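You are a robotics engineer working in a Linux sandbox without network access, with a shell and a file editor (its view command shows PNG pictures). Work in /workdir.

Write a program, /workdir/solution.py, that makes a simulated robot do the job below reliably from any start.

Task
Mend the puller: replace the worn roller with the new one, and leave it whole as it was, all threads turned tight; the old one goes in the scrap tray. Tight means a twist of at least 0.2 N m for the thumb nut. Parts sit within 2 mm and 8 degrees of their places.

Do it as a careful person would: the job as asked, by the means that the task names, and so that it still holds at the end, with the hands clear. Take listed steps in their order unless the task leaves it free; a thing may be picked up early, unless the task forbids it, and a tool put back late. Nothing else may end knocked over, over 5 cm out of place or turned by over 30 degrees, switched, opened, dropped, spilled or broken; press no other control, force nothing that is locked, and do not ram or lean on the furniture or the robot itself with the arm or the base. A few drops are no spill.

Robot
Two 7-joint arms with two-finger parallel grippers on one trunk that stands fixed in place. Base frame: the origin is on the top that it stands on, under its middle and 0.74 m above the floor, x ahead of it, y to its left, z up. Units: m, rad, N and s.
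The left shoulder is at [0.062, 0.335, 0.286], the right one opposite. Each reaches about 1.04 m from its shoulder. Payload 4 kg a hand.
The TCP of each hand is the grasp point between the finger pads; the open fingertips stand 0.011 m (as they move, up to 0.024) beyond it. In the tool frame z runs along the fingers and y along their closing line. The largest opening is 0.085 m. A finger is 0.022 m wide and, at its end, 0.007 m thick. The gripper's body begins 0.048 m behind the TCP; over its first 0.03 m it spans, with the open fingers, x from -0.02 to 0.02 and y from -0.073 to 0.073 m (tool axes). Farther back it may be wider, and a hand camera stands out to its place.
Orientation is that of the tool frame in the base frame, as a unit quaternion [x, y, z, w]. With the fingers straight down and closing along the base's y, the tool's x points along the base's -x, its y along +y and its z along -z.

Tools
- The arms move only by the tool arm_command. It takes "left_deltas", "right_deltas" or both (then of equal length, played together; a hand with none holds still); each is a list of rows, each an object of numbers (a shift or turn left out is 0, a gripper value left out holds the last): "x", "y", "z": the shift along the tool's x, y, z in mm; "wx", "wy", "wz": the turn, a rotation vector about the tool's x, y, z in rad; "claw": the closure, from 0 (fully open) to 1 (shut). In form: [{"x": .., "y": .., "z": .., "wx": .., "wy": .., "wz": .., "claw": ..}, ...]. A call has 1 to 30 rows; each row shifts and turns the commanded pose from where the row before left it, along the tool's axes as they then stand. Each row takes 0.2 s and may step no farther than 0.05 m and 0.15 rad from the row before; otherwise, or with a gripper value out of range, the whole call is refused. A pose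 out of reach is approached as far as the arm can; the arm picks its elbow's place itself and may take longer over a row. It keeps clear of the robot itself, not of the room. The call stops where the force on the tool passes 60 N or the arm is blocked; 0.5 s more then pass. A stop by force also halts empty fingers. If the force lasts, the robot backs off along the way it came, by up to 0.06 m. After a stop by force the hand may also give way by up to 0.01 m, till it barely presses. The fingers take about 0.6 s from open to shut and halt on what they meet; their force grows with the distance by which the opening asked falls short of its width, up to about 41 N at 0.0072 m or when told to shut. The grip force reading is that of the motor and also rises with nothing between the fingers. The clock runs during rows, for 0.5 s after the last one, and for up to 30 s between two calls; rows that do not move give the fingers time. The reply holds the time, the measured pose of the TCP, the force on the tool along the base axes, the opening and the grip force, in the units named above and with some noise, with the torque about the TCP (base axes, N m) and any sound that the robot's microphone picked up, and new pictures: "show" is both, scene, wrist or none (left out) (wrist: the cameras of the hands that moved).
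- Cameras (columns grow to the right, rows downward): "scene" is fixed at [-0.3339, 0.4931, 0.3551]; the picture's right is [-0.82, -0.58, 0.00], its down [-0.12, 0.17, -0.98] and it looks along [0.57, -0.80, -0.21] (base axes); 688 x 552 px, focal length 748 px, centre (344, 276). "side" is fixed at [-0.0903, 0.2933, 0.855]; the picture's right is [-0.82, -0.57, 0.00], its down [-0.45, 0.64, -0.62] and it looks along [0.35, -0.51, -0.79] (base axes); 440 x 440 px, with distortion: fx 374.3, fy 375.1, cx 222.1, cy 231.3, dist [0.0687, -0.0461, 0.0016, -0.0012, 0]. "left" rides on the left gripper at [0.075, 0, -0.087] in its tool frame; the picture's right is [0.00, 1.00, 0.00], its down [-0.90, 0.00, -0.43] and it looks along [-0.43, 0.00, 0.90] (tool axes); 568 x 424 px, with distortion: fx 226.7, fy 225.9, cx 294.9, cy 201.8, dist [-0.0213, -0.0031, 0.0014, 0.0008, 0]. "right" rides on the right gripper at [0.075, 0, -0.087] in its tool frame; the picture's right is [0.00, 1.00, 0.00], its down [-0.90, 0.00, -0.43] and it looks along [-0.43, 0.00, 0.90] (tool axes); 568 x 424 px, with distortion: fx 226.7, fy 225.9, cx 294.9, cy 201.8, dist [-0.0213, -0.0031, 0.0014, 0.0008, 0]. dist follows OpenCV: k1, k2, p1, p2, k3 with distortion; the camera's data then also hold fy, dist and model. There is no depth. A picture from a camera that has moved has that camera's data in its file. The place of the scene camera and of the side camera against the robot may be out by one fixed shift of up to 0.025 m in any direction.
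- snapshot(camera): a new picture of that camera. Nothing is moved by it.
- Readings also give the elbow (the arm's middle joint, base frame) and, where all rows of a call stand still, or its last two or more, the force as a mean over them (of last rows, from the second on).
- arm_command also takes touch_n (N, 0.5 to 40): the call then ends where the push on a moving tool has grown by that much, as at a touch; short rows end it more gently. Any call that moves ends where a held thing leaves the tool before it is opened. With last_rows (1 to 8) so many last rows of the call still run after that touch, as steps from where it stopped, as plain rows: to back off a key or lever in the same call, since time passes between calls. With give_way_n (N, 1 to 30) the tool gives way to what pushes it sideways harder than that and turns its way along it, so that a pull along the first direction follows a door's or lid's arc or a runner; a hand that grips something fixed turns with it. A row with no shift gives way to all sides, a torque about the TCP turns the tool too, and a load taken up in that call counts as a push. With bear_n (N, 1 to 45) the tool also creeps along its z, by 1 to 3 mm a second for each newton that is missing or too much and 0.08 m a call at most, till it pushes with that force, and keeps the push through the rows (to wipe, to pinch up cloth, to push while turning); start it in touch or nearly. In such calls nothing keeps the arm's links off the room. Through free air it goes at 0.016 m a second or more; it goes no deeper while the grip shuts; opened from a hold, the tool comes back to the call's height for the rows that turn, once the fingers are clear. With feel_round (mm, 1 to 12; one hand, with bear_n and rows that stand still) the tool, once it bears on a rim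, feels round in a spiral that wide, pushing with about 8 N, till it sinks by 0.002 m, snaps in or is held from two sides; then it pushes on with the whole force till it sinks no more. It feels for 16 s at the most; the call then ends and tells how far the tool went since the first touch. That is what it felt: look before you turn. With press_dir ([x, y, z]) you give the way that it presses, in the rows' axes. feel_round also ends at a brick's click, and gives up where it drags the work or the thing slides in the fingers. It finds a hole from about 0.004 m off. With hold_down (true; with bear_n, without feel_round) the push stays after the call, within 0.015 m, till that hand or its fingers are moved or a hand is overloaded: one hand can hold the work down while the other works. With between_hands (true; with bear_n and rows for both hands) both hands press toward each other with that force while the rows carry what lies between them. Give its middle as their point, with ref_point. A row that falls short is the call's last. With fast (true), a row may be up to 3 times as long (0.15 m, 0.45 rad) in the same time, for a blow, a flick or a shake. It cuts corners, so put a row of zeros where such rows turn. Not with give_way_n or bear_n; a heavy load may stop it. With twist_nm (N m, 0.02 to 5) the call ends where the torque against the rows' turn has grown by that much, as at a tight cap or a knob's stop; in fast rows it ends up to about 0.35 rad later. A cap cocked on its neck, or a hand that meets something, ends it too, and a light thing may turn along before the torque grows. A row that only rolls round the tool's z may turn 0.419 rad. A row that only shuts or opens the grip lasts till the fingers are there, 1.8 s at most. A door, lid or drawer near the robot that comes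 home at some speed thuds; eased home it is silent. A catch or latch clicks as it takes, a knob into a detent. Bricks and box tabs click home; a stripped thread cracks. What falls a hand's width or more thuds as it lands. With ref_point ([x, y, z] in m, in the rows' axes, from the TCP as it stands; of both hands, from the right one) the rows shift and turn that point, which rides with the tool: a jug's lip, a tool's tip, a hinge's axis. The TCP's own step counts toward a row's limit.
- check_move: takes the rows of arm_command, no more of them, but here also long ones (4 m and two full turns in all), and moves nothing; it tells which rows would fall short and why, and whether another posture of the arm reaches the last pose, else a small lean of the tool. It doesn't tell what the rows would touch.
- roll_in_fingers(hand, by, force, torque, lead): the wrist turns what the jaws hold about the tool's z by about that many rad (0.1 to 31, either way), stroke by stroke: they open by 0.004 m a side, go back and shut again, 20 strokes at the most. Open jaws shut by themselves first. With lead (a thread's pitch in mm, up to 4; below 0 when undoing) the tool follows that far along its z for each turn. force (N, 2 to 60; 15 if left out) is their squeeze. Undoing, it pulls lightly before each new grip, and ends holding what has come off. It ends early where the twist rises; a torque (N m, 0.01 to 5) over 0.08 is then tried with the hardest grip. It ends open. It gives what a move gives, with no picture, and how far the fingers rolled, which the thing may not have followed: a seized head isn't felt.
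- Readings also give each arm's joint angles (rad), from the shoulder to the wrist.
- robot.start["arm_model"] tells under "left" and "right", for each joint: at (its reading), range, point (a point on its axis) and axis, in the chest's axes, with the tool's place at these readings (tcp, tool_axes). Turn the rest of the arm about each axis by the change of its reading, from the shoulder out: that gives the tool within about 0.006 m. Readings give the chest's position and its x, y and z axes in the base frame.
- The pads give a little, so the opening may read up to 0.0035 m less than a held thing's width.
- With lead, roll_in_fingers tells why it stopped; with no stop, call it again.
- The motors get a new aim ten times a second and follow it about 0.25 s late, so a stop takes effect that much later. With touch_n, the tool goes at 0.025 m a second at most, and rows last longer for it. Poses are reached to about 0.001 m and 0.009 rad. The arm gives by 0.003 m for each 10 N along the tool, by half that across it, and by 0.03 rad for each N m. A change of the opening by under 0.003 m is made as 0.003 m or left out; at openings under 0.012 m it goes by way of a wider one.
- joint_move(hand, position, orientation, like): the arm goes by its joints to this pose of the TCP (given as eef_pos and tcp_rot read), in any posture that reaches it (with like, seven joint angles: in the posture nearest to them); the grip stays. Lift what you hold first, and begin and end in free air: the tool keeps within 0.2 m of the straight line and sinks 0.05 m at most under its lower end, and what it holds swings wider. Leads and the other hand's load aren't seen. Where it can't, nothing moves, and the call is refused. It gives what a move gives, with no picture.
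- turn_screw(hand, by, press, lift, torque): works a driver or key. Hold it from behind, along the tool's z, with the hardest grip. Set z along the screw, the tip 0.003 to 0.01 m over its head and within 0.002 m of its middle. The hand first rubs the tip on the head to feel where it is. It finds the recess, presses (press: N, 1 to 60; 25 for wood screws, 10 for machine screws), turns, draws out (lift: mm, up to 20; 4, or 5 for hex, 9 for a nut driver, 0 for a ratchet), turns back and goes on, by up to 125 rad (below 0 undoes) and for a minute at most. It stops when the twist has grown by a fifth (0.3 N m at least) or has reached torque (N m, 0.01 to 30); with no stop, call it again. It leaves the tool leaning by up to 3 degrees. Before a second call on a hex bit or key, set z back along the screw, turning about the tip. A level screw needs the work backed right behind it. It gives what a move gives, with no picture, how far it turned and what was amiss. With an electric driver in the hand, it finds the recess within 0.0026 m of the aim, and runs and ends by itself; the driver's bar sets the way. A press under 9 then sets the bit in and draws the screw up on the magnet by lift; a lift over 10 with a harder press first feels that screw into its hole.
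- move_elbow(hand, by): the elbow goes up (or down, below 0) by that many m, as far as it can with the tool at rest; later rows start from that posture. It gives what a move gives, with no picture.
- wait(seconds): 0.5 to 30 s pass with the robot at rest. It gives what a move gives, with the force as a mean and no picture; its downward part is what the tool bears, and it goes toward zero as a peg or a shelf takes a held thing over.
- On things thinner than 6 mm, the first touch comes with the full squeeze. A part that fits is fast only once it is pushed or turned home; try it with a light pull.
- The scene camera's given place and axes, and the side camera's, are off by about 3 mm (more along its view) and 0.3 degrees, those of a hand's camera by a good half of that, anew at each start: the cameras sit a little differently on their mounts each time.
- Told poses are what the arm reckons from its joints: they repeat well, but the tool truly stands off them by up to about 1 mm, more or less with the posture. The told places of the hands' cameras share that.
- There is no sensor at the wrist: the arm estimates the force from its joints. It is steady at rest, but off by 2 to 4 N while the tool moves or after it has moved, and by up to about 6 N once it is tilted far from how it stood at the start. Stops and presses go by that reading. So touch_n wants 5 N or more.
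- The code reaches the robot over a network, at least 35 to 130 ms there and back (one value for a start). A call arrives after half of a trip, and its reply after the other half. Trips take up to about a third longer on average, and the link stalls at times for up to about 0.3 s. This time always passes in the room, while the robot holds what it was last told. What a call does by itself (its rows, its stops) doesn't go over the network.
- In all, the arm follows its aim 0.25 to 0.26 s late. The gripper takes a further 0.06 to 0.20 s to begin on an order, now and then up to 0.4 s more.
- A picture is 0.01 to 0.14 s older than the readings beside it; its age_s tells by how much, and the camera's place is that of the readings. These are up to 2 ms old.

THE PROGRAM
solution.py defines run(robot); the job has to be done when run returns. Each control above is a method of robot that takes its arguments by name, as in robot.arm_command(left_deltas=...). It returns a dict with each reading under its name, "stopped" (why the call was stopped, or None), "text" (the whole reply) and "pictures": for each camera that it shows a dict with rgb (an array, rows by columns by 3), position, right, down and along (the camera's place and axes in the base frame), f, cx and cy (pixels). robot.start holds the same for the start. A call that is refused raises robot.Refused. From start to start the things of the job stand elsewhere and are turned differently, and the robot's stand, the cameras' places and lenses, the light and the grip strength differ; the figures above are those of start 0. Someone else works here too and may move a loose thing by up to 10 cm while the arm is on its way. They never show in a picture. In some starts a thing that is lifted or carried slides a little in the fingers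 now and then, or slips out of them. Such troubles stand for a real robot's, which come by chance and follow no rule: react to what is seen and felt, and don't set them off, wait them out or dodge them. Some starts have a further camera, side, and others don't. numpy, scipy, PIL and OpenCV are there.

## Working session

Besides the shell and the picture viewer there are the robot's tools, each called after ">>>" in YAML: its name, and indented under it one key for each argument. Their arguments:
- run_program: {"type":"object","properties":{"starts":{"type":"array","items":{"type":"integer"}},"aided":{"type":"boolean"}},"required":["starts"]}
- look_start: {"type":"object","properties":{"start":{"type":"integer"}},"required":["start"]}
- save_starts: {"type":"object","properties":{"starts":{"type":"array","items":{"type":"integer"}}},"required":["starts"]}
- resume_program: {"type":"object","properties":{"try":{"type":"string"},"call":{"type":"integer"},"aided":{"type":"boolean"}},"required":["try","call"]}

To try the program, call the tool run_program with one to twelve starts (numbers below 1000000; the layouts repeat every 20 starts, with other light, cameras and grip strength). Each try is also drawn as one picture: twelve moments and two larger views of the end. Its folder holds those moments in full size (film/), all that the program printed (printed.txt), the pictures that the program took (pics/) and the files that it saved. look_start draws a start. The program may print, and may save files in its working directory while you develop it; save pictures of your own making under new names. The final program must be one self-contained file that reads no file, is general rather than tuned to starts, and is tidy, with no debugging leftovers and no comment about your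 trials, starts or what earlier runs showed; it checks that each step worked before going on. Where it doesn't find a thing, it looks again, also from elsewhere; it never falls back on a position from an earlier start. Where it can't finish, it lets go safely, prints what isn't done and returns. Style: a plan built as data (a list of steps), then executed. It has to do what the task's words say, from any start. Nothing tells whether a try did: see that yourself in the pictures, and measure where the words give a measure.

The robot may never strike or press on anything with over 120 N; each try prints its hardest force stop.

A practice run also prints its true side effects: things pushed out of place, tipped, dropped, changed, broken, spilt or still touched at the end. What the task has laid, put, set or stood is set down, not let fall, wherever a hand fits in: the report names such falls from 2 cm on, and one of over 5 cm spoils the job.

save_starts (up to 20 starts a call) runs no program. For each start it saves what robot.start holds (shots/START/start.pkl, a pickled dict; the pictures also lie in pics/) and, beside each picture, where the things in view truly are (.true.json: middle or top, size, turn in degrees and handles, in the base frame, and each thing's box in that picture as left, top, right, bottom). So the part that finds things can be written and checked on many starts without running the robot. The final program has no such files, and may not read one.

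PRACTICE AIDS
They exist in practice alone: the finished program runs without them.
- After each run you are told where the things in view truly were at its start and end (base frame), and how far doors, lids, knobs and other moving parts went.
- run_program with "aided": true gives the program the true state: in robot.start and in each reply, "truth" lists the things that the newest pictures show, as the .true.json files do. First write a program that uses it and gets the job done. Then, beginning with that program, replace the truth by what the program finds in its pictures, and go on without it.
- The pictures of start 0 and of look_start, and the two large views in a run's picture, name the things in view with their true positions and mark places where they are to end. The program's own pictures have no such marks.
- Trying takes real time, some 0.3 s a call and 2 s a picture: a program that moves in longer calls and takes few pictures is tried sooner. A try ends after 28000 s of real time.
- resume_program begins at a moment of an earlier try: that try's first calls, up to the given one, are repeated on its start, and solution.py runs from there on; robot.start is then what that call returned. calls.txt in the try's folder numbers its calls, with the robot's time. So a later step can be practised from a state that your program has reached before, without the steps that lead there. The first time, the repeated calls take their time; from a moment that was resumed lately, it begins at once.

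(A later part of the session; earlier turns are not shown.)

View /workdir/v/lift.png

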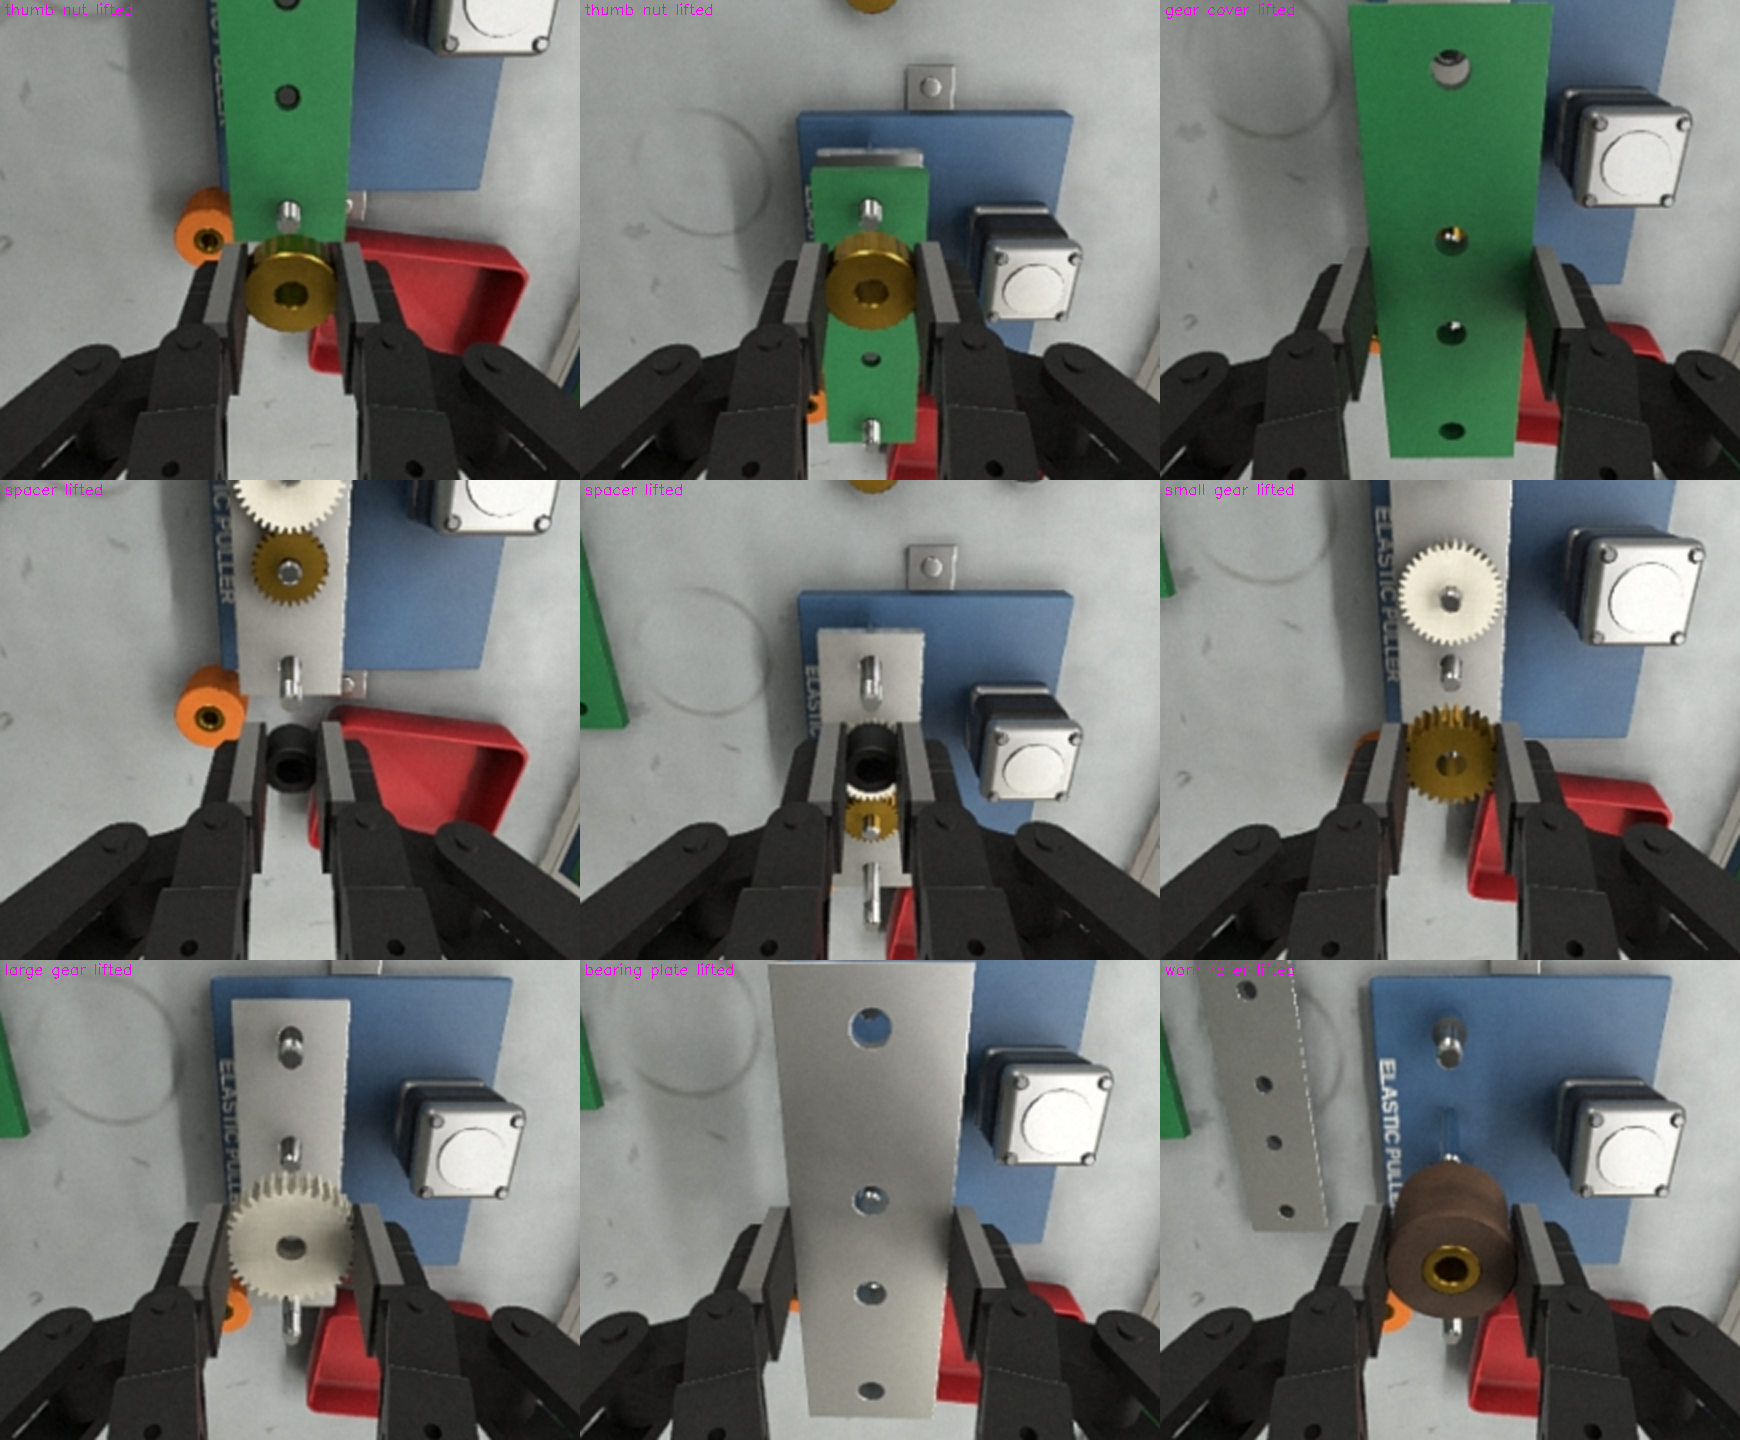

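View /workdir/v/parked.png

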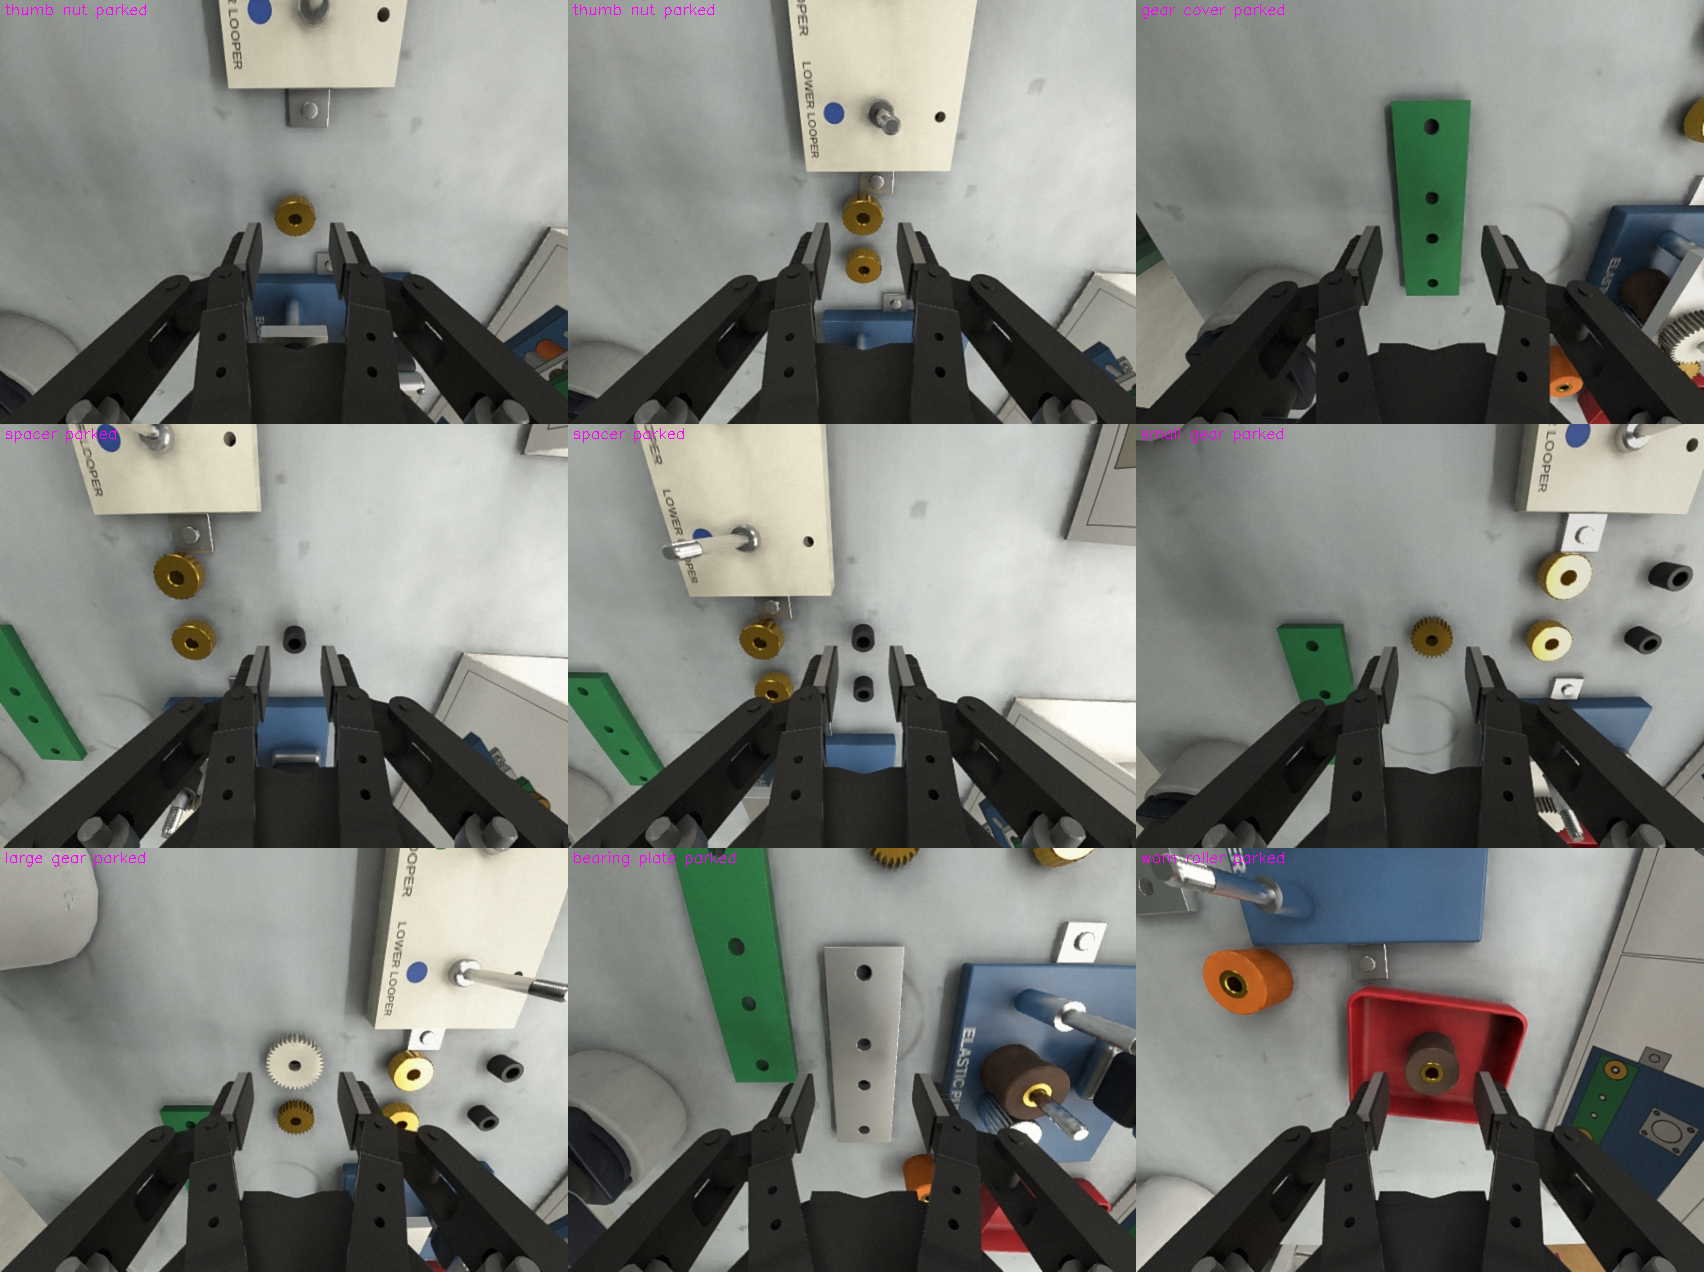

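```bash
cd /workdir; cat > /tmp/a.py <<'E'
import pickle,sys,glob,numpy as np
np.set_printoptions(suppress=True,linewidth=200,precision=2)
from scipy.spatial.transform import Rotation as Rot
for f in sorted(glob.glob('runs/009*/log.pkl'))[:3]+['runs/007_start5/log.pkl']:
    L=pickle.load(open(f,'rb'))
    print(f)
    for p in L[:14]:
        A=np.c_[p['right'],p['down'],p['along']]
        print(p['tag'][:12].ljust(12), p['R'].T@(np.array(p['position'])-p['p'])*1000, Rot.from_matrix(p['R'].T@A).as_rotvec()*1000, p['age_s'],p['position'])
print(p['rep']['text'])
E
python3 /tmp/a.py; cat runs/008_start5/printed.txt | tail -60
```

```text
runs/009_start20/log.pkl
survey       [ 73.98  -0.62 -87.8 ] [-349.63 -349.95 1543.7 ] 0.029 [ 0.3  -0.13  0.42]
survey       [ 73.68  -0.22 -87.4 ] [-349.96 -349.64 1543.85] 0.035 [0.24 0.05 0.42]
survey       [ 73.98  -0.08 -87.6 ] [-347.95 -352.   1543.19] 0.035 [0.24 0.24 0.42]
cal          [ 73.88  -0.62 -87.7 ] [-350.04 -349.41 1543.86] 0.032 [0.14 0.1  0.28]
cal          [ 73.78  -0.42 -87.7 ] [-349.53 -349.71 1543.78] 0.041 [0.14 0.06 0.21]
cal          [ 74.55   1.35 -87.7 ] [-348.72 -348.15 1543.25] 0.039 [0.22 0.02 0.21]
cal          [ 76.32   0.08 -87.49] [-348.63 -347.98 1544.26] 0.042 [ 0.14 -0.01  0.21]
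cal          [ 73.75  -0.24 -87.71] [-349.9  -350.89 1543.49] 0.036 [0.14 0.1  0.21]
runs/009_start21/log.pkl
survey       [ 75.08   0.68 -87.7 ] [-348.73 -348.45 1540.76] 0.038 [ 0.3  -0.12  0.42]
survey       [ 74.88   0.95 -87.5 ] [-349.51 -347.75 1542.34] 0.033 [0.24 0.06 0.42]
survey       [ 74.78   0.95 -87.3 ] [-349.08 -348.46 1542.68] 0.044 [0.24 0.25 0.42]
cal          [ 74.73   0.88 -87.42] [-347.99 -347.35 1542.28] 0.02 [0.24 0.1  0.28]
cal          [ 75.15   0.7  -87.79] [-348.92 -349.3  1541.42] 0.031 [0.24 0.06 0.21]
cal          [ 75.8    0.27 -87.6 ] [-349.44 -348.75 1540.43] 0.05 [0.32 0.02 0.21]
cal          [ 75.27  -1.13 -87.61] [-349.63 -349.41 1540.28] 0.022 [ 0.24 -0.01  0.21]
cal          [ 75.1    0.95 -87.7 ] [-348.21 -349.64 1540.77] 0.026 [0.24 0.1  0.21]
runs/009_start22/log.pkl
survey       [ 76.25  -0.14 -87.28] [-348.75 -348.73 1542.54] 0.053 [ 0.3  -0.12  0.42]
survey       [ 75.7   -0.09 -87.9 ] [-347.25 -347.26 1542.58] 0.035 [0.24 0.06 0.42]
survey       [ 76.3   -0.33 -87.6 ] [-349.2  -345.51 1543.98] 0.027 [0.24 0.25 0.42]
cal          [ 76.02  -0.21 -87.79] [-348.65 -346.65 1543.71] 0.025 [0.19 0.1  0.28]
cal          [ 76.22  -0.01 -87.79] [-348.33 -347.05 1543.92] 0.028 [0.19 0.06 0.21]
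cal          [ 74.82  -1.07 -87.65] [-346.63 -349.52 1541.04] 0.032 [0.27 0.03 0.21]
cal          [ 74.1   -0.17 -87.6 ] [-349.86 -348.32 1541.87] 0.046 [ 0.19 -0.01  0.21]
cal          [ 76.28  -0.1  -87.61] [-347.48 -346.08 1543.41] 0.036 [0.19 0.1  0.21]
runs/007_start5/log.pkl
hi           [ 74.06  -0.94 -87.51] [-348.96 -349.63 1541.85] 0.034 [0.29 0.1  0.45]
hi           [ 74.2   -0.84 -87.7 ] [-348.43 -349.02 1545.37] 0.026 [0.29 0.1  0.34]
cal-45       [ 74.95  -1.58 -87.98] [-350.88 -349.08 1544.03] 0.029 [0.24 0.08 0.22]
cal-135      [ 73.66  -0.28 -87.24] [-349.18 -349.06 1542.85] 0.052 [0.34 0.08 0.22]
cal-225      [ 75.05   1.43 -87.52] [-349.04 -347.11 1545.03] 0.041 [ 0.34 -0.03  0.22]
cal-90       [ 74.1   -1.16 -87.6 ] [-349.16 -348.56 1542.25] 0.026 [0.29 0.1  0.22]
thumb nut ab [ 74.17  -1.09 -87.41] [-349.74 -349.05 1544.27] 0.026 [0.29 0.04 0.23]
thumb nut ar [ 74.03  -0.89 -87.72] [-348.87 -348.77 1544.18] 0.032 [0.29 0.04 0.19]
pulled       [ 74.97  -1.33 -87.6 ] [-349.22 -349.31 1544.18] 0.02 [0.23 0.02 0.2 ]
pulled       [ 75.02  -1.48 -87.54] [-348.63 -349.58 1542.61] 0.026 [0.24 0.02 0.2 ]
thumb nut li [ 74.    -0.91 -87.6 ] [-349.19 -349.42 1542.69] 0.047 [0.29 0.04 0.23]
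thumb nut ov [ 74.1   -0.89 -87.4 ] [-349.25 -350.09 1545.16] 0.022 [0.29 0.24 0.12]
thumb nut pa [ 74.1  -1.1 -87.7] [-349.51 -348.37 1543.15] 0.048 [0.29 0.24 0.14]
thumb nut ab [ 74.27  -0.68 -87.39] [-350.5  -350.65 1543.56] 0.04 [0.29 0.16 0.23]
t: 192.9
left_eef_pos: [0.3999, 0.4199, 0.4203]
left_tcp_rot: [-0.434, 0.901, -0.001, 0.0]
left_force: [-1.1, 0.2, 0.5]
left_moment: [-0.27, -0.17, 0.01]
left_opening: 0.0853
left_grasp_force: 0.1
left_joint angles: [-0.274, 0.091, -0.012, 1.401, 0.0, 1.649, 2.506]
left_elbow: [0.0949, 0.346, 0.705]
right_eef_pos: [0.2902, 0.0854, 0.1407]
right_tcp_rot: [0.707, 0.707, 0.002, -0.001]
right_force: [0.3, 1.3, -0.9]
right_moment: [-0.23, -0.05, 0.03]
right_opening: 0.0399
right_grasp_force: 0.1
right_joint angles: [0.59, 0.703, -0.773, 1.644, 0.557, 1.025, 0.03]
right_elbow: [0.2869, -0.1871, 0.6099]
right joints allow a turn about the tool's z of: [4.538, -3.491]
chest position: [0.0, 0.0, 0.2858]
chest axes: [[1.0, 0.0, 0.0], [0.0, 1.0, 0.0], [0.0, 0.0, 1.0]]
[([0.29, 0.085, 0.06], -90.0, 0), ([0.361, 0.164, 0.007], -90.0, 0)]
===== spacer
r seat [289.8 -34.   80.8] err [-0.2  1.   1.3] rot [0. 0. 3.] F [-0.6, 0.8, 4.0] M [-0.19, 0.05, 0.03] op 0.0151 g 42.7 q7 -0.204  t 576.4 
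[([0.29, 0.085, 0.06], -90.0, 0), ([0.29, -0.035, 0.06], -90.0, 0)]
===== gear cover
r seat [290.   25.2  90.6] err [0.  0.2 0.9] rot [-1.  1.  3.] F [0.8, -1.8, 0.2] M [0.14, 0.14, 0.07] op 0.0441 g 42.6 q7 -0.201  t 591.2 
[([0.29, 0.025, 0.071], -90.0, 0)]
===== thumb nut
(0, 0) footz 82.8 xy [-0.6  0. ] dF [-0.4 -1.4  4.9] M [-0.01  0.17  0.  ]
(0.8, 0) footz 82.7 xy [-0.1  0. ] dF [-1.9 -1.2  3.9] M [-0.26  0.11  0.05]
(1.6, 0) footz 88.8 xy [2.  0.3] dF [-1.5 -4.6 15. ] M [-0.25  0.05 -0.01]
(2.4, 0) footz 88.6 xy [2.1 0.3] dF [-1.5 -2.3 14.4] M [-0.21  0.04 -0.03]
(0, 0.8) footz 82.8 xy [-0.4  0. ] dF [-2.1 -1.4  2.1] M [ 0.11 -0.09  0.03]
(0, 1.6) footz 82.7 xy [-0.3  0.4] dF [-1.7 -4.1  3.7] M [-0.17  0.05 -0.03]
(0, 3.0) footz 88.9 xy [0.4 3.5] dF [-1.  -3.7 14.6] M [-0.57  0.04 -0.03]
[([0.29, 0.084, 0.097], -90.0, 0), ([0.291, 0.165, 0.008], -89.0, 0)]
r on [289.5  85.4 109.4] err [-0.5  0.4  2.8] rot [ 0.  0. -1.] F [-1.7, 2.9, 3.2] M [-0.33, -0.1, 0.02] op 0.0256 g 42.4 q7 -0.178  t 629.1 
r turned [289.8  84.4 108.8] err [-0.2 -0.6  2.2] rot [ 2. -1.  1.] F [-1.1, 0.5, 5.6] M [-0.17, 0.25, -0.1] op 0.0256 g 42.1 q7 -1.363  t 632.1 
[([0.29, 0.085, 0.089], 135.0, 0), ([0.291, 0.165, 0.008], -89.0, 0)]
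r turned [289.3  85.1 105.8] err [-0.7  0.1 -0.8] rot [ 4. -2. -5.] F [0.0, -4.9, -1.3] M [0.29, 0.11, -0.04] op 0.0256 g 42.7 q7 -1.082  t 639.7 
[([0.29, 0.085, 0.089], -45.0, 0), ([0.291, 0.165, 0.008], -89.0, 0)]
r turned [289.2  85.1 105.6] err [-0.8  0.1 -1. ] rot [ 1.  2. -5.] F [-0.2, -4.8, -1.1] M [0.3, 0.13, -0.12] op 0.0256 g 42.8 q7 -1.084  t 646.9 
[([0.29, 0.085, 0.088], 134.0, 0), ([0.291, 0.165, 0.008], -89.0, 0)]
r turned [289.1  84.6 106.8] err [-0.9 -0.4  0.8] rot [ 2. -1.  1.] F [0.2, 0.9, 0.0] M [-0.24, 0.17, -0.15] op 0.0256 g 42.9 q7 -1.079  t 656.0 
[([0.29, 0.085, 0.088], -45.0, 0), ([0.291, 0.165, 0.008], -89.0, 0)]
r turned [290.   84.1 105.8] err [ 0.  -0.9  0.4] rot [ 0. -4. -8.] F [2.2, -2.3, -1.8] M [-0.28, 0.17, 0.01] op 0.0256 g 42.6 q7 -1.087  t 663.0 
[([0.29, 0.085, 0.087], 134.0, 0), ([0.291, 0.165, 0.008], -89.0, 0)]
r turned [289.3  84.8 104.6] err [-0.7 -0.2 -0.2] rot [3. 1. 1.] F [-0.9, 1.2, -1.5] M [-0.23, 0.0, -0.09] op 0.0256 g 42.8 q7 -1.077  t 672.0 
[([0.29, 0.085, 0.086], -46.0, 0), ([0.291, 0.165, 0.008], -89.0, 0)]
r turned [289.5  84.8 104.6] err [-0.5 -0.2  0.4] rot [ 1. -3. -5.] F [1.2, 0.6, -2.3] M [-0.4, -0.18, -0.04] op 0.0256 g 42.9 q7 -1.084  t 679.5 
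[([0.29, 0.085, 0.086], 134.0, 0), ([0.291, 0.165, 0.008], -89.0, 0)]
r turned [289.6  84.6 104.3] err [-0.4 -0.4  0.7] rot [ 0. -4. -1.] F [0.5, -0.7, -0.3] M [-0.01, -0.02, -0.11] op 0.0256 g 42.8 q7 -1.08  t 689.4 
[([0.29, 0.085, 0.085], -46.0, 0), ([0.291, 0.165, 0.008], -89.0, 0)]
r turned [289.6  84.5 103. ] err [-0.4 -0.5  0. ] rot [ 3. -3. -8.] F [2.5, -3.9, -2.5] M [-0.05, 0.16, -0.09] op 0.0256 g 42.4 q7 -1.079  t 697.6 
[([0.29, 0.085, 0.084], 134.0, 0), ([0.291, 0.165, 0.008], -89.0, 0)]
r turned [289.6  84.6 103. ] err [-0.4 -0.4  0.6] rot [ 4. -2. -3.] F [0.4, -2.4, -0.8] M [-0.09, -0.09, -0.01] op 0.0256 g 42.5 q7 -1.075  t 707.1 
[([0.29, 0.085, 0.084], -46.0, 0), ([0.291, 0.165, 0.008], -89.0, 0)]
r turned [289.8  84.7 101.7] err [-0.2 -0.3 -0.1] rot [-2. -4. -5.] F [3.6, -2.1, -1.5] M [-0.3, 0.13, -0.02] op 0.0256 g 43.0 q7 -1.082  t 714.3 
[([0.29, 0.085, 0.083], 134.0, 0), ([0.291, 0.165, 0.008], -89.0, 0)]
r turned [289.6  84.5 101.6] err [-0.4 -0.5  0.4] rot [ 0. -4. -8.] F [0.7, -4.0, -0.7] M [-0.2, -0.05, -0.05] op 0.0256 g 43.1 q7 -1.082  t 721.7 
[([0.29, 0.085, 0.083], -46.0, 0), ([0.291, 0.165, 0.008], -89.0, 0)]
r turned [289.3  84.9 101. ] err [-0.7 -0.1  0.4] rot [   1.   -3. 2324.] F [0.6, 0.2, -0.2] M [-0.13, 0.08, -0.18] op 0.0256 g 42.5 q7 0.087 stopped in row 5 (right hand): the torque grew by the amount asked; the commanded pose is now the measured one t 727.7 
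[([0.29, 0.085, 0.082], -93.0, 0), ([0.291, 0.165, 0.008], -89.0, 0)]
   TEXT: right joints allow a turn about the tool's z of: [4.538, -3.491] | stopped in row 5 (right hand): the torque grew by the amount asked; the commanded pose is now the measured one
r claw0.531 [289.4  84.9 101. ]  F [0.8, 0.5, -0.4] M [-0.14, 0.14, 0.04] op 0.0399 g 0.0 q7 0.093  t 728.9 
===== thumb nut
r on [289.6 -35.  109.3] err [-0.4 -0.   2.7] rot [ 1.  4. -1.] F [-3.3, -1.5, 7.0] M [-0.16, 0.04, -0.05] op 0.0256 g 43.0 q7 0.246  t 741.8 
r roll [289.6 -35.5 106.9]  F [-0.8, 1.9, 0.5] M [-0.28, -0.2, -0.2] op 0.0389 g 0.1 q7 -1.984  t 793.2 
   TEXT: fingers rolled: 12.497 | strokes: 5
[([0.29, 0.085, 0.082], -92.0, 0), ([0.29, -0.035, 0.087], -86.0, 0)]
r roll [289.5 -35.  104.9]  F [0.3, 1.3, -0.5] M [-0.21, 0.02, -0.12] op 0.0389 g 0.0 q7 -1.955  t 854.1 
   TEXT: fingers rolled: 12.497 | strokes: 5
[([0.29, 0.085, 0.082], -92.0, 0), ([0.29, -0.035, 0.085], -83.0, 0)]
r roll [289.5 -35.2 102.3]  F [1.1, 0.3, -1.4] M [-0.01, 0.11, -0.08] op 0.0389 g 0.0 q7 -1.831  t 915.9 
   TEXT: fingers rolled: 12.497 | strokes: 6
[([0.29, 0.085, 0.082], -92.0, 0), ([0.29, -0.035, 0.082], -79.0, 0)]
r roll [289.6 -35.  102.2]  F [-0.1, 3.2, -2.1] M [-0.43, -0.02, -0.23] op 0.0389 g 0.0 q7 -2.243 the twist at the wrist rose to the torque asked for t 928.8 
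   TEXT: fingers rolled: 0.367 | strokes: 2 | stopped: the twist at the wrist rose to the torque asked for
[([0.29, 0.085, 0.082], -92.0, 0), ([0.29, -0.035, 0.082], -108.0, 0)]
r claw0.531 [289.6 -35.  102.2]  F [0.1, 3.2, -2.2] M [-0.43, 0.01, -0.24] op 0.0389 g 0.1 q7 -2.243  t 929.6 
```

```bash
cd /workdir; cat > vis0.py <<'E'
import numpy as np, cv2, pickle
from scipy.spatial.transform import Rotation as Rot
from scipy.optimize import least_squares
np.set_printoptions(suppress=True,linewidth=200,precision=2)
A0=Rot.from_rotvec([-0.349,-0.349,1.543]).as_matrix()
def nominal():
    al=np.array([-0.43,0,0.90]); t=np.radians(25.5); al=np.array([-np.sin(t),0,np.cos(t)]); r=np.array([0,1.,0]); return np.c_[r,np.cross(al,r),al]
class View:
    def __init__(s,pic,mount=np.zeros(6),told=False):
        s.pic=pic; s.rgb=pic['rgb'].astype(np.float32)
        A=np.c_[pic['right'],pic['down'],pic['along']]; u,_,vt=np.linalg.svd(A); s.A=u@vt
        s.R=s.A@A0.T; s.p=np.array(pic['p'])
        s.c=np.array(pic['position']) if told else s.p+s.R@[0.075,0,-0.0876]
        s.mount=mount
    def pose(s,m=None):
        m=s.mount if m is None else m
        return s.c+s.R@m[:3], s.A@Rot.from_rotvec(m[3:]).as_matrix()
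    def project(s,P,m=None):
        c,A=s.pose(m); q=(P-c)@A; x=q[...,0]/q[...,2]; y=q[...,1]/q[...,2]; k1,k2,p1,p2,k3=s.pic['dist']; r=x*x+y*y; g=1+r*(k1+r*(k2+r*k3))
        return np.stack([s.pic['f']*(x*g+2*p1*x*y+p2*(r+2*x*x))+s.pic['cx'], s.pic['fy']*(y*g+p1*(r+2*y*y)+2*p2*x*y)+s.pic['cy']],-1)
    def sample(s,uv,off=0.0):
        uv=(uv-off).astype(np.float32); sh=uv.shape[:-1]; uv=uv.reshape(-1,sh[-1],2)
        return cv2.remap(s.rgb,uv[...,0],uv[...,1],cv2.INTER_CUBIC,borderMode=cv2.BORDER_REPLICATE).reshape(*sh,3)
    def ortho(s,c,z,half,res,off=0.0):
        xs=np.arange(-half[0],half[0]+1e-9,res); ys=np.arange(-half[1],half[1]+1e-9,res)
        X,Y=np.meshgrid(c[0]+xs,c[1]-ys); return s.sample(s.project(np.stack([X,Y,np.full_like(X,z)],-1)),off)
E
cat > /tmp/a.py <<'E'
import sys; sys.path.insert(0,'/workdir')
from vis0 import *
print(A0, np.degrees(np.arcsin(-A0[0,2])))
L=pickle.load(open('runs/007_start5/log.pkl','rb'))
ims=[]
for i,c,z in [(13,(0.29,0.085),0.090),(13,(0.29,0.025),0.075),(19,(0.29,0.21),0.015),(26,(0.29,0.04),0.063),(26,(0.29,0.008),0.063),(44,(0.29,0.04),0.063),(49,(0.21,0.215),0.01),(43,(0.21,0.165),0.01),(31,(0.36,0.165),0.014),(56,(0.29,0.04),0.044),(55,(0.195,0.1),0.008),(25,(0.125,0.16),0.008)]:
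    im=View(L[i]).ortho(c,z,(0.025,0.025),0.000125).clip(0,255).astype(np.uint8)[:,:,::-1].copy()
    for r in (4,8,13,18): cv2.circle(im,(200,200),r*8,(255,0,255),1)
    ims.append(im)
cv2.imwrite('v/a.png',np.vstack([np.hstack(ims[i:i+4]) for i in (0,4,8)]))
E
python3 /tmp/a.py
```

```text
[[-0.   -0.9  -0.43]
 [ 1.   -0.   -0.  ]
 [-0.   -0.43  0.9 ]] 25.496294835379647
```

View /workdir/v/a.png

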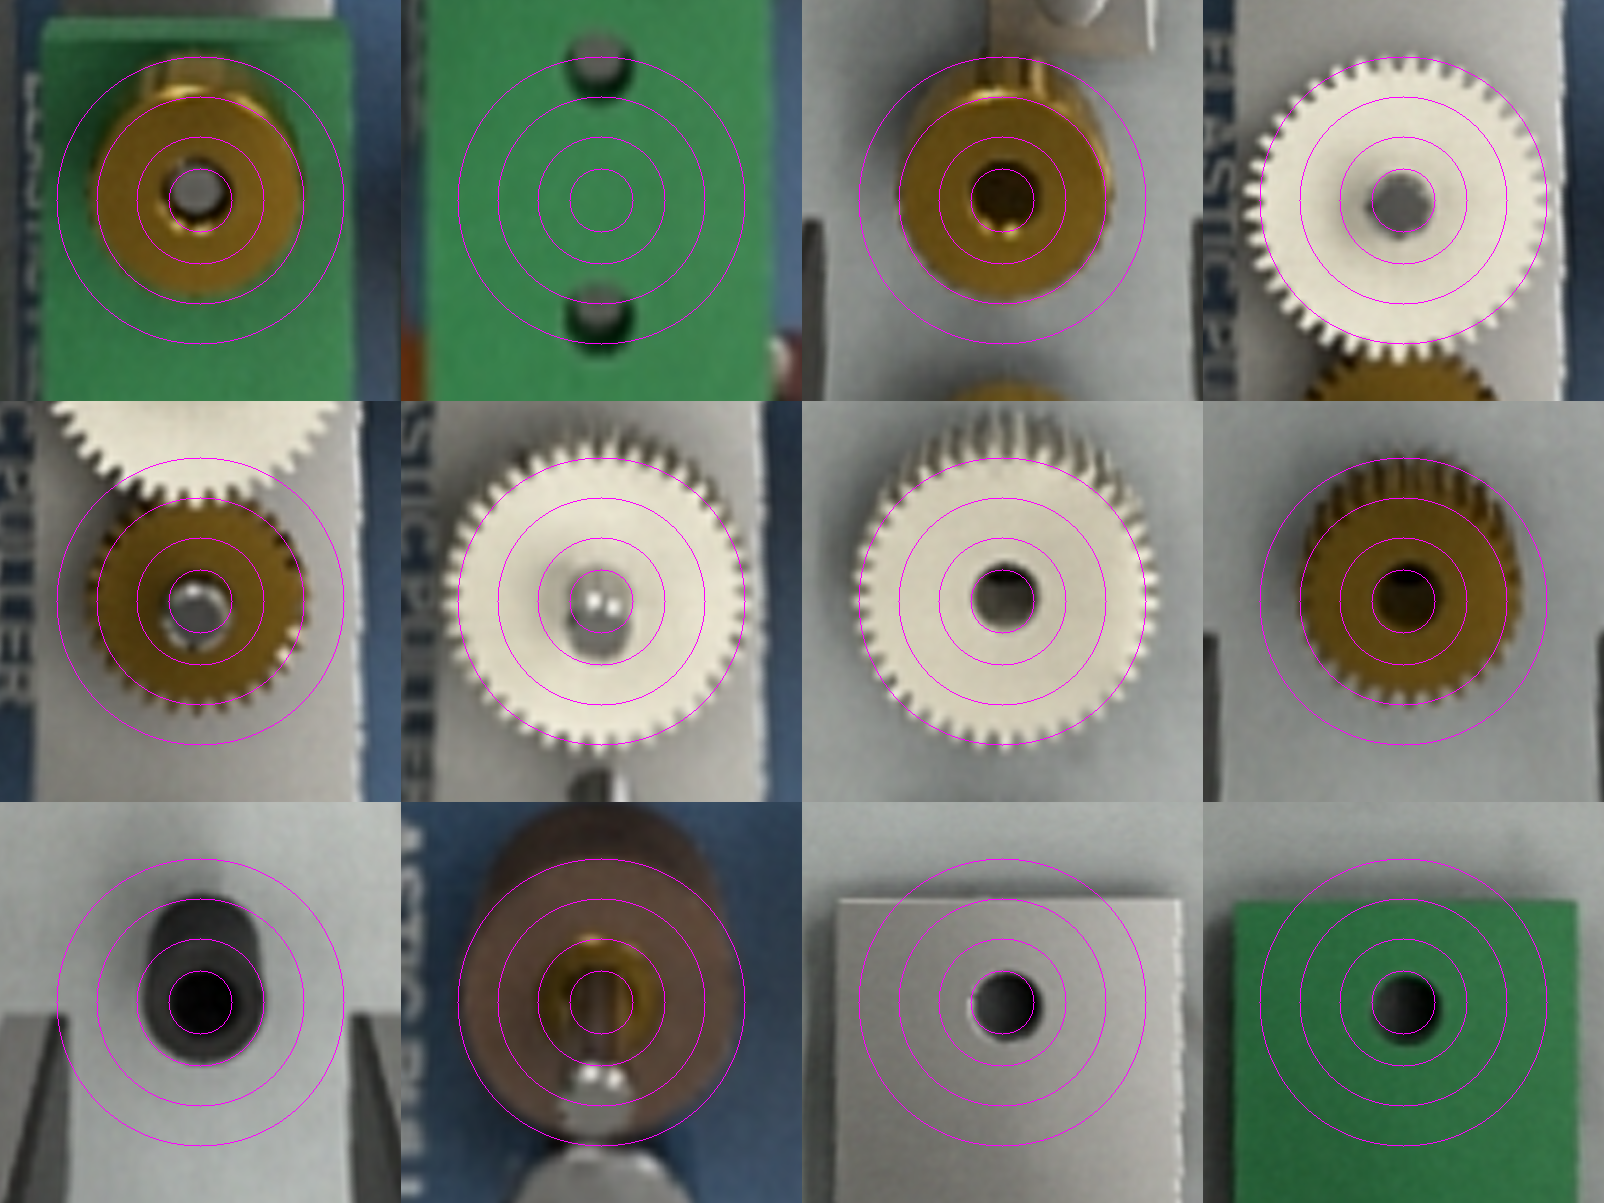

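```bash
cd /workdir; cat >> vis0.py <<'E'

K=5
def ring(radius,z,count,centre=(0,0)):
    a=(np.arange(count)[:,None]+(np.arange(K)+0.5)/K)*2*np.pi/count
    n=np.stack([np.cos(a),np.sin(a),0*a],-1)
    return np.stack([n*radius+[centre[0],centre[1],z],n],-2)      # count,K,2,3
def rectangle(hx,hy,z,pitch=0.008,centre=(0,0)):
    out=[]
    for n,h,l in (((1,0,0),hx,hy),((-1,0,0),hx,hy),((0,1,0),hy,hx),((0,-1,0),hy,hx)):
        n=np.array(n,float); t=np.cross([0,0,1],n); c=max(1,round(2*(l-0.002)/pitch))
        s=((np.arange(c)[:,None]+(np.arange(K)+0.5)/K)/c*2-1)*(l-0.002)
        p=n*h+s[...,None]*t+[centre[0],centre[1],z]
        out.append(np.stack([p,np.broadcast_to(n,p.shape)],-2))
    return np.concatenate(out)
def placed(edges,p,R):
    e=edges@R.T; e[...,0,:]+=p; return e
def Rz(a): return Rot.from_euler('z',a).as_matrix()
def measure(view,edges,reach,m=None,off=0.0):
    P,N=edges[...,0,:],edges[...,1,:]
    uv=view.project(P,m); t=np.gradient(uv,axis=1); n=np.stack([t[...,1],-t[...,0]],-1); n/=np.linalg.norm(n,axis=-1,keepdims=True)+1e-9
    s=np.arange(-reach-1,reach+1.01,0.25)
    prof=view.sample(uv[:,:,None,:]+n[:,:,None,:]*s[:,None],off).mean(1)
    g=np.linalg.norm(prof[:,4:]-prof[:,:-4],axis=-1); s=s[2:-2]
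    g=g/(prof[:,2:-2].mean(-1)+30)
    peak=(g[:,1:-1]>=g[:,:-2])&(g[:,1:-1]>g[:,2:])
    k=np.argmax(peak*np.sqrt(g[:,1:-1])*np.exp(-0.5*(s[1:-1]/reach)**2),1)+1; i=np.arange(len(k))
    a,b,c=g[i,k-1],g[i,k],g[i,k+1]
    d=s[k]+0.25*np.clip(0.5*(a-c)/(a-2*b+c-1e-9),-1,1)
    h,w=view.rgb.shape[:2]
    ok=peak[i,k-1]&(uv>3).all((1,2))&(uv<[w-4,h-4]).all((1,2))
    return uv+n*d[:,None,None],n,ok*np.minimum(1,b/0.15),d
def refine(scene,x0,sigma,reaches=(4,3,2,1.5,1.5),off=0.0):
    x=np.zeros(len(x0)); sigma=np.array(sigma)
    for reach in reaches:
        seen=[measure(v,e,reach,m,off) for v,e,m in scene(x0+x*sigma)]
        def errs(x): return np.concatenate([((v.project(e[...,0,:],m)-t)*n).sum(-1).mean(1) for (v,e,m),(t,n,_,_) in zip(scene(x0+x*sigma),seen)])
        w0=np.concatenate([s[2] for s in seen])
        for _ in range(4):
            r=errs(x); J=np.stack([(errs(x+1e-3*d)-r)/1e-3 for d in np.eye(len(x))],1)
            w=w0/(1+(r/(0.3*reach))**2)/0.5**2
            x=x-np.linalg.solve(J.T@(w[:,None]*J)+np.eye(len(x)),J.T@(w*r)+x)
    r=errs(x)
    return x0+x*sigma,r,w0
def overlay(view,edges,m=None,scale=3,off=0.0,box=None):
    im=cv2.resize(view.rgb.astype(np.uint8)[:,:,::-1],None,fx=scale,fy=scale,interpolation=cv2.INTER_CUBIC).copy()
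    uv=(view.project(edges[...,0,:],m)-off+0.5)*scale-0.5
    for s in uv: cv2.polylines(im,[np.round(s*16).astype(np.int32)],False,(255,0,255),1,cv2.LINE_AA,4)
    if box: im=im[box[1]*scale:box[3]*scale,box[0]*scale:box[2]*scale]
    return im
E
cat > /tmp/a.py <<'E'
import sys,glob; sys.path.insert(0,'/workdir')
from vis0 import *
# puller frame: x across (base x), y along
def model(zc=0.075,zn=0.090):
    return np.concatenate([rectangle(0.022,0.074,zc),ring(0.0042,zc,6,(0,0.015)),ring(0.0042,zc,6,(0,-0.017))]+[ring(r,zn,c,(0,y)) for y in(-0.06,0.06) for r,c in((0.013,12),(0.0042,6))])
M=model()
for off in (0.0,0.5):
  print('off',off)
  for f in sorted(glob.glob('runs/009*/log.pkl')+glob.glob('runs/010*/log.pkl')):
    L=pickle.load(open(f,'rb')); V=[View(p) for p in L[3:]]
    c=[t['centre'] for p in L for t in p['truth'] if t['name']=='gear cover'][0]
    scene=lambda x:[(v,placed(M,np.array([x[0],x[1],0]),Rz(x[2])),x[3:]) for v in V]
    x,r,w=refine(scene,np.array([c[0],c[1],0,0,0,0,0,0,0]),[0.01,0.01,0.05]+[0.002]*3+[0.004]*3,reaches=(6,4,3,2,1.5,1.5),off=off)
    o=np.mean([np.array(v.pic['position'])-v.c for v in V],0)
    print(f[5:16],(x-[c[0],c[1],0,0,0,0,0,0,0])*1000,'told off',o*1000,'med r %.2f'%np.median(abs(r[w>0.3])),'inl %.2f'%np.mean(w*(abs(r)<0.6)))
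    if f.endswith('21/log.pkl'): cv2.imwrite('v/a.png',np.vstack([np.hstack([overlay(v,e,m,off=off,box=(180,0,440,280)) for v,e,m in scene(x)[i:i+2]]) for i in (1,3)]))
E
time python3 /tmp/a.py
```

```text
off 0.0
009_start20 [ 0.46  0.45  0.01 -1.88 -0.06  1.01 -2.45  3.43 -5.73] told off [-0.38 -1.33  0.09] med r 0.29 inl 0.73
009_start21 [ 0.07 -0.44  2.22  2.83  0.28 -5.28 -3.66  0.2  -0.98] told off [ 0.89 -0.11  0.02] med r 0.38 inl 0.66
009_start22 [-0.17  0.44  0.32 -0.05 -0.02 -1.27 -5.67  1.31  2.56] told off [-0.03  1.23 -0.02] med r 0.32 inl 0.72
009_start23 [ 0.65 -0.21 -1.66  1.31  0.27 -0.14 -1.95  1.11  0.14] told off [ 0.86 -0.83 -0.02] med r 0.32 inl 0.74
010_start24 [ 0.15 -0.06 -3.81 -0.65 -0.15  1.37 -3.8   0.22  5.66] told off [-0.19 -0.88 -0.13] med r 0.38 inl 0.63
010_start25 [ 0.22 -0.05  5.23  3.31  0.28 -1.38 -2.65  3.36 -6.29] told off [-0.51  1.13 -0.  ] med r 0.31 inl 0.71
010_start26 [ 0.44  0.04 -3.4  -1.55  0.27  1.5  -2.24  0.04 -0.93] told off [-0.11  0.89 -0.05] med r 0.26 inl 0.76
010_start27 [ 0.62  0.32 -3.45  0.41 -0.72 -1.56 -6.62  2.88  2.32] told off [ 1.08 -0.49 -0.03] med r 0.32 inl 0.72
010_start28 [-0.07 -0.31 -3.32 -0.58 -0.69  1.58 -2.34  1.77  8.54] told off [ 0.82  0.61 -0.08] med r 0.45 inl 0.56
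010_start29 [-0.25  0.4  -0.82  0.92 -0.36 -0.95 -8.3   0.62  2.63] told off [-0.52 -0.92 -0.02] med r 0.37 inl 0.67
010_start30 [-0.16  0.04  0.92 -0.79 -0.7   1.28 -3.58  4.88 -3.57] told off [-0.66  0.6  -0.2 ] med r 0.35 inl 0.69
010_start31 [ 0.38  0.11  0.38  2.81  0.42  0.94 -4.43  3.77 -0.47] told off [-0.35  1.05 -0.12] med r 0.34 inl 0.71
010_start32 [-0.04 -0.43  2.75  2.16  0.34  1.52 -4.11 -1.   -0.68] told off [-0.58  0.94 -0.11] med r 0.28 inl 0.74
010_start34 [-0.01  0.12  4.35  0.28 -0.81  0.1  -7.45 -1.89 -2.79] told off [0.89 0.3  0.03] med r 0.26 inl 0.74
010_start35 [ 0.13  0.16 -1.74 -1.18 -0.46  3.24 -3.97  3.4   4.8 ] told off [ 1.    0.29 -0.09] med r 0.31 inl 0.73
010_start36 [ 0.12 -0.09 -4.07 -0.76  0.77  1.74 -0.9   4.47  3.86] told off [ 0.21  1.28 -0.16] med r 0.44 inl 0.62
off 0.5
009_start20 [ 0.46  0.44  0.47 -1.75 -0.11  1.19 -1.48  1.55 -5.88] told off [-0.38 -1.33  0.09] med r 0.30 inl 0.73
009_start21 [ 0.08 -0.46  2.38  2.91  0.18 -5.16 -2.33 -1.33 -0.88] told off [ 0.89 -0.11  0.02] med r 0.37 inl 0.65
009_start22 [-0.16  0.45  0.57  0.03 -0.09 -1.15 -4.37 -0.44  2.57] told off [-0.03  1.23 -0.02] med r 0.30 inl 0.73
009_start23 [ 0.65 -0.21 -1.32  1.41  0.25 -0.   -0.77 -0.87 -0.25] told off [ 0.86 -0.83 -0.02] med r 0.32 inl 0.73
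010_start24 [ 0.16 -0.06 -3.51 -0.58 -0.25  1.44 -2.23 -1.26  5.71] told off [-0.19 -0.88 -0.13] med r 0.39 inl 0.62
010_start25 [ 0.23 -0.05  5.48  3.4   0.21 -1.22 -1.49  1.65 -6.29] told off [-0.51  1.13 -0.  ] med r 0.30 inl 0.71
010_start26 [ 0.45  0.05 -3.14 -1.47  0.22  1.63 -0.98 -1.75 -1.21] told off [-0.11  0.89 -0.05] med r 0.29 inl 0.76
010_start27 [ 0.63  0.3  -3.42  0.48 -0.8  -1.4  -5.34  1.17  2.54] told off [ 1.08 -0.49 -0.03] med r 0.31 inl 0.70
010_start28 [-0.06 -0.32 -2.13 -0.51 -0.84  1.74 -1.07  0.55  8.14] told off [ 0.82  0.61 -0.08] med r 0.43 inl 0.56
010_start29 [-0.25  0.39 -0.79  1.01 -0.44 -0.83 -7.04 -1.06  2.73] told off [-0.52 -0.92 -0.02] med r 0.37 inl 0.66
010_start30 [-0.14  0.04  1.71 -0.72 -0.8   1.46 -2.36  3.41 -4.  ] told off [-0.66  0.6  -0.2 ] med r 0.34 inl 0.69
010_start31 [ 0.39  0.11  0.68  2.85  0.31  1.07 -3.04  2.27 -0.16] told off [-0.35  1.05 -0.12] med r 0.35 inl 0.71
010_start32 [-0.04 -0.44  3.08  2.22  0.28  1.64 -2.73 -2.76 -0.79] told off [-0.58  0.94 -0.11] med r 0.28 inl 0.73
010_start34 [-0.01  0.12  4.46  0.35 -0.88  0.22 -6.05 -3.68 -2.58] told off [0.89 0.3  0.03] med r 0.27 inl 0.73
010_start35 [ 0.13  0.17 -1.49 -1.1  -0.48  3.36 -2.69  1.38  4.65] told off [ 1.    0.29 -0.09] med r 0.31 inl 0.73
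010_start36 [ 0.15 -0.09 -2.69 -0.61  0.67  1.94 -0.06  3.01  3.16] told off [ 0.21  1.28 -0.16] med r 0.44 inl 0.62
real	0m6.980s
user	0m6.912s
sys	0m0.212s
```

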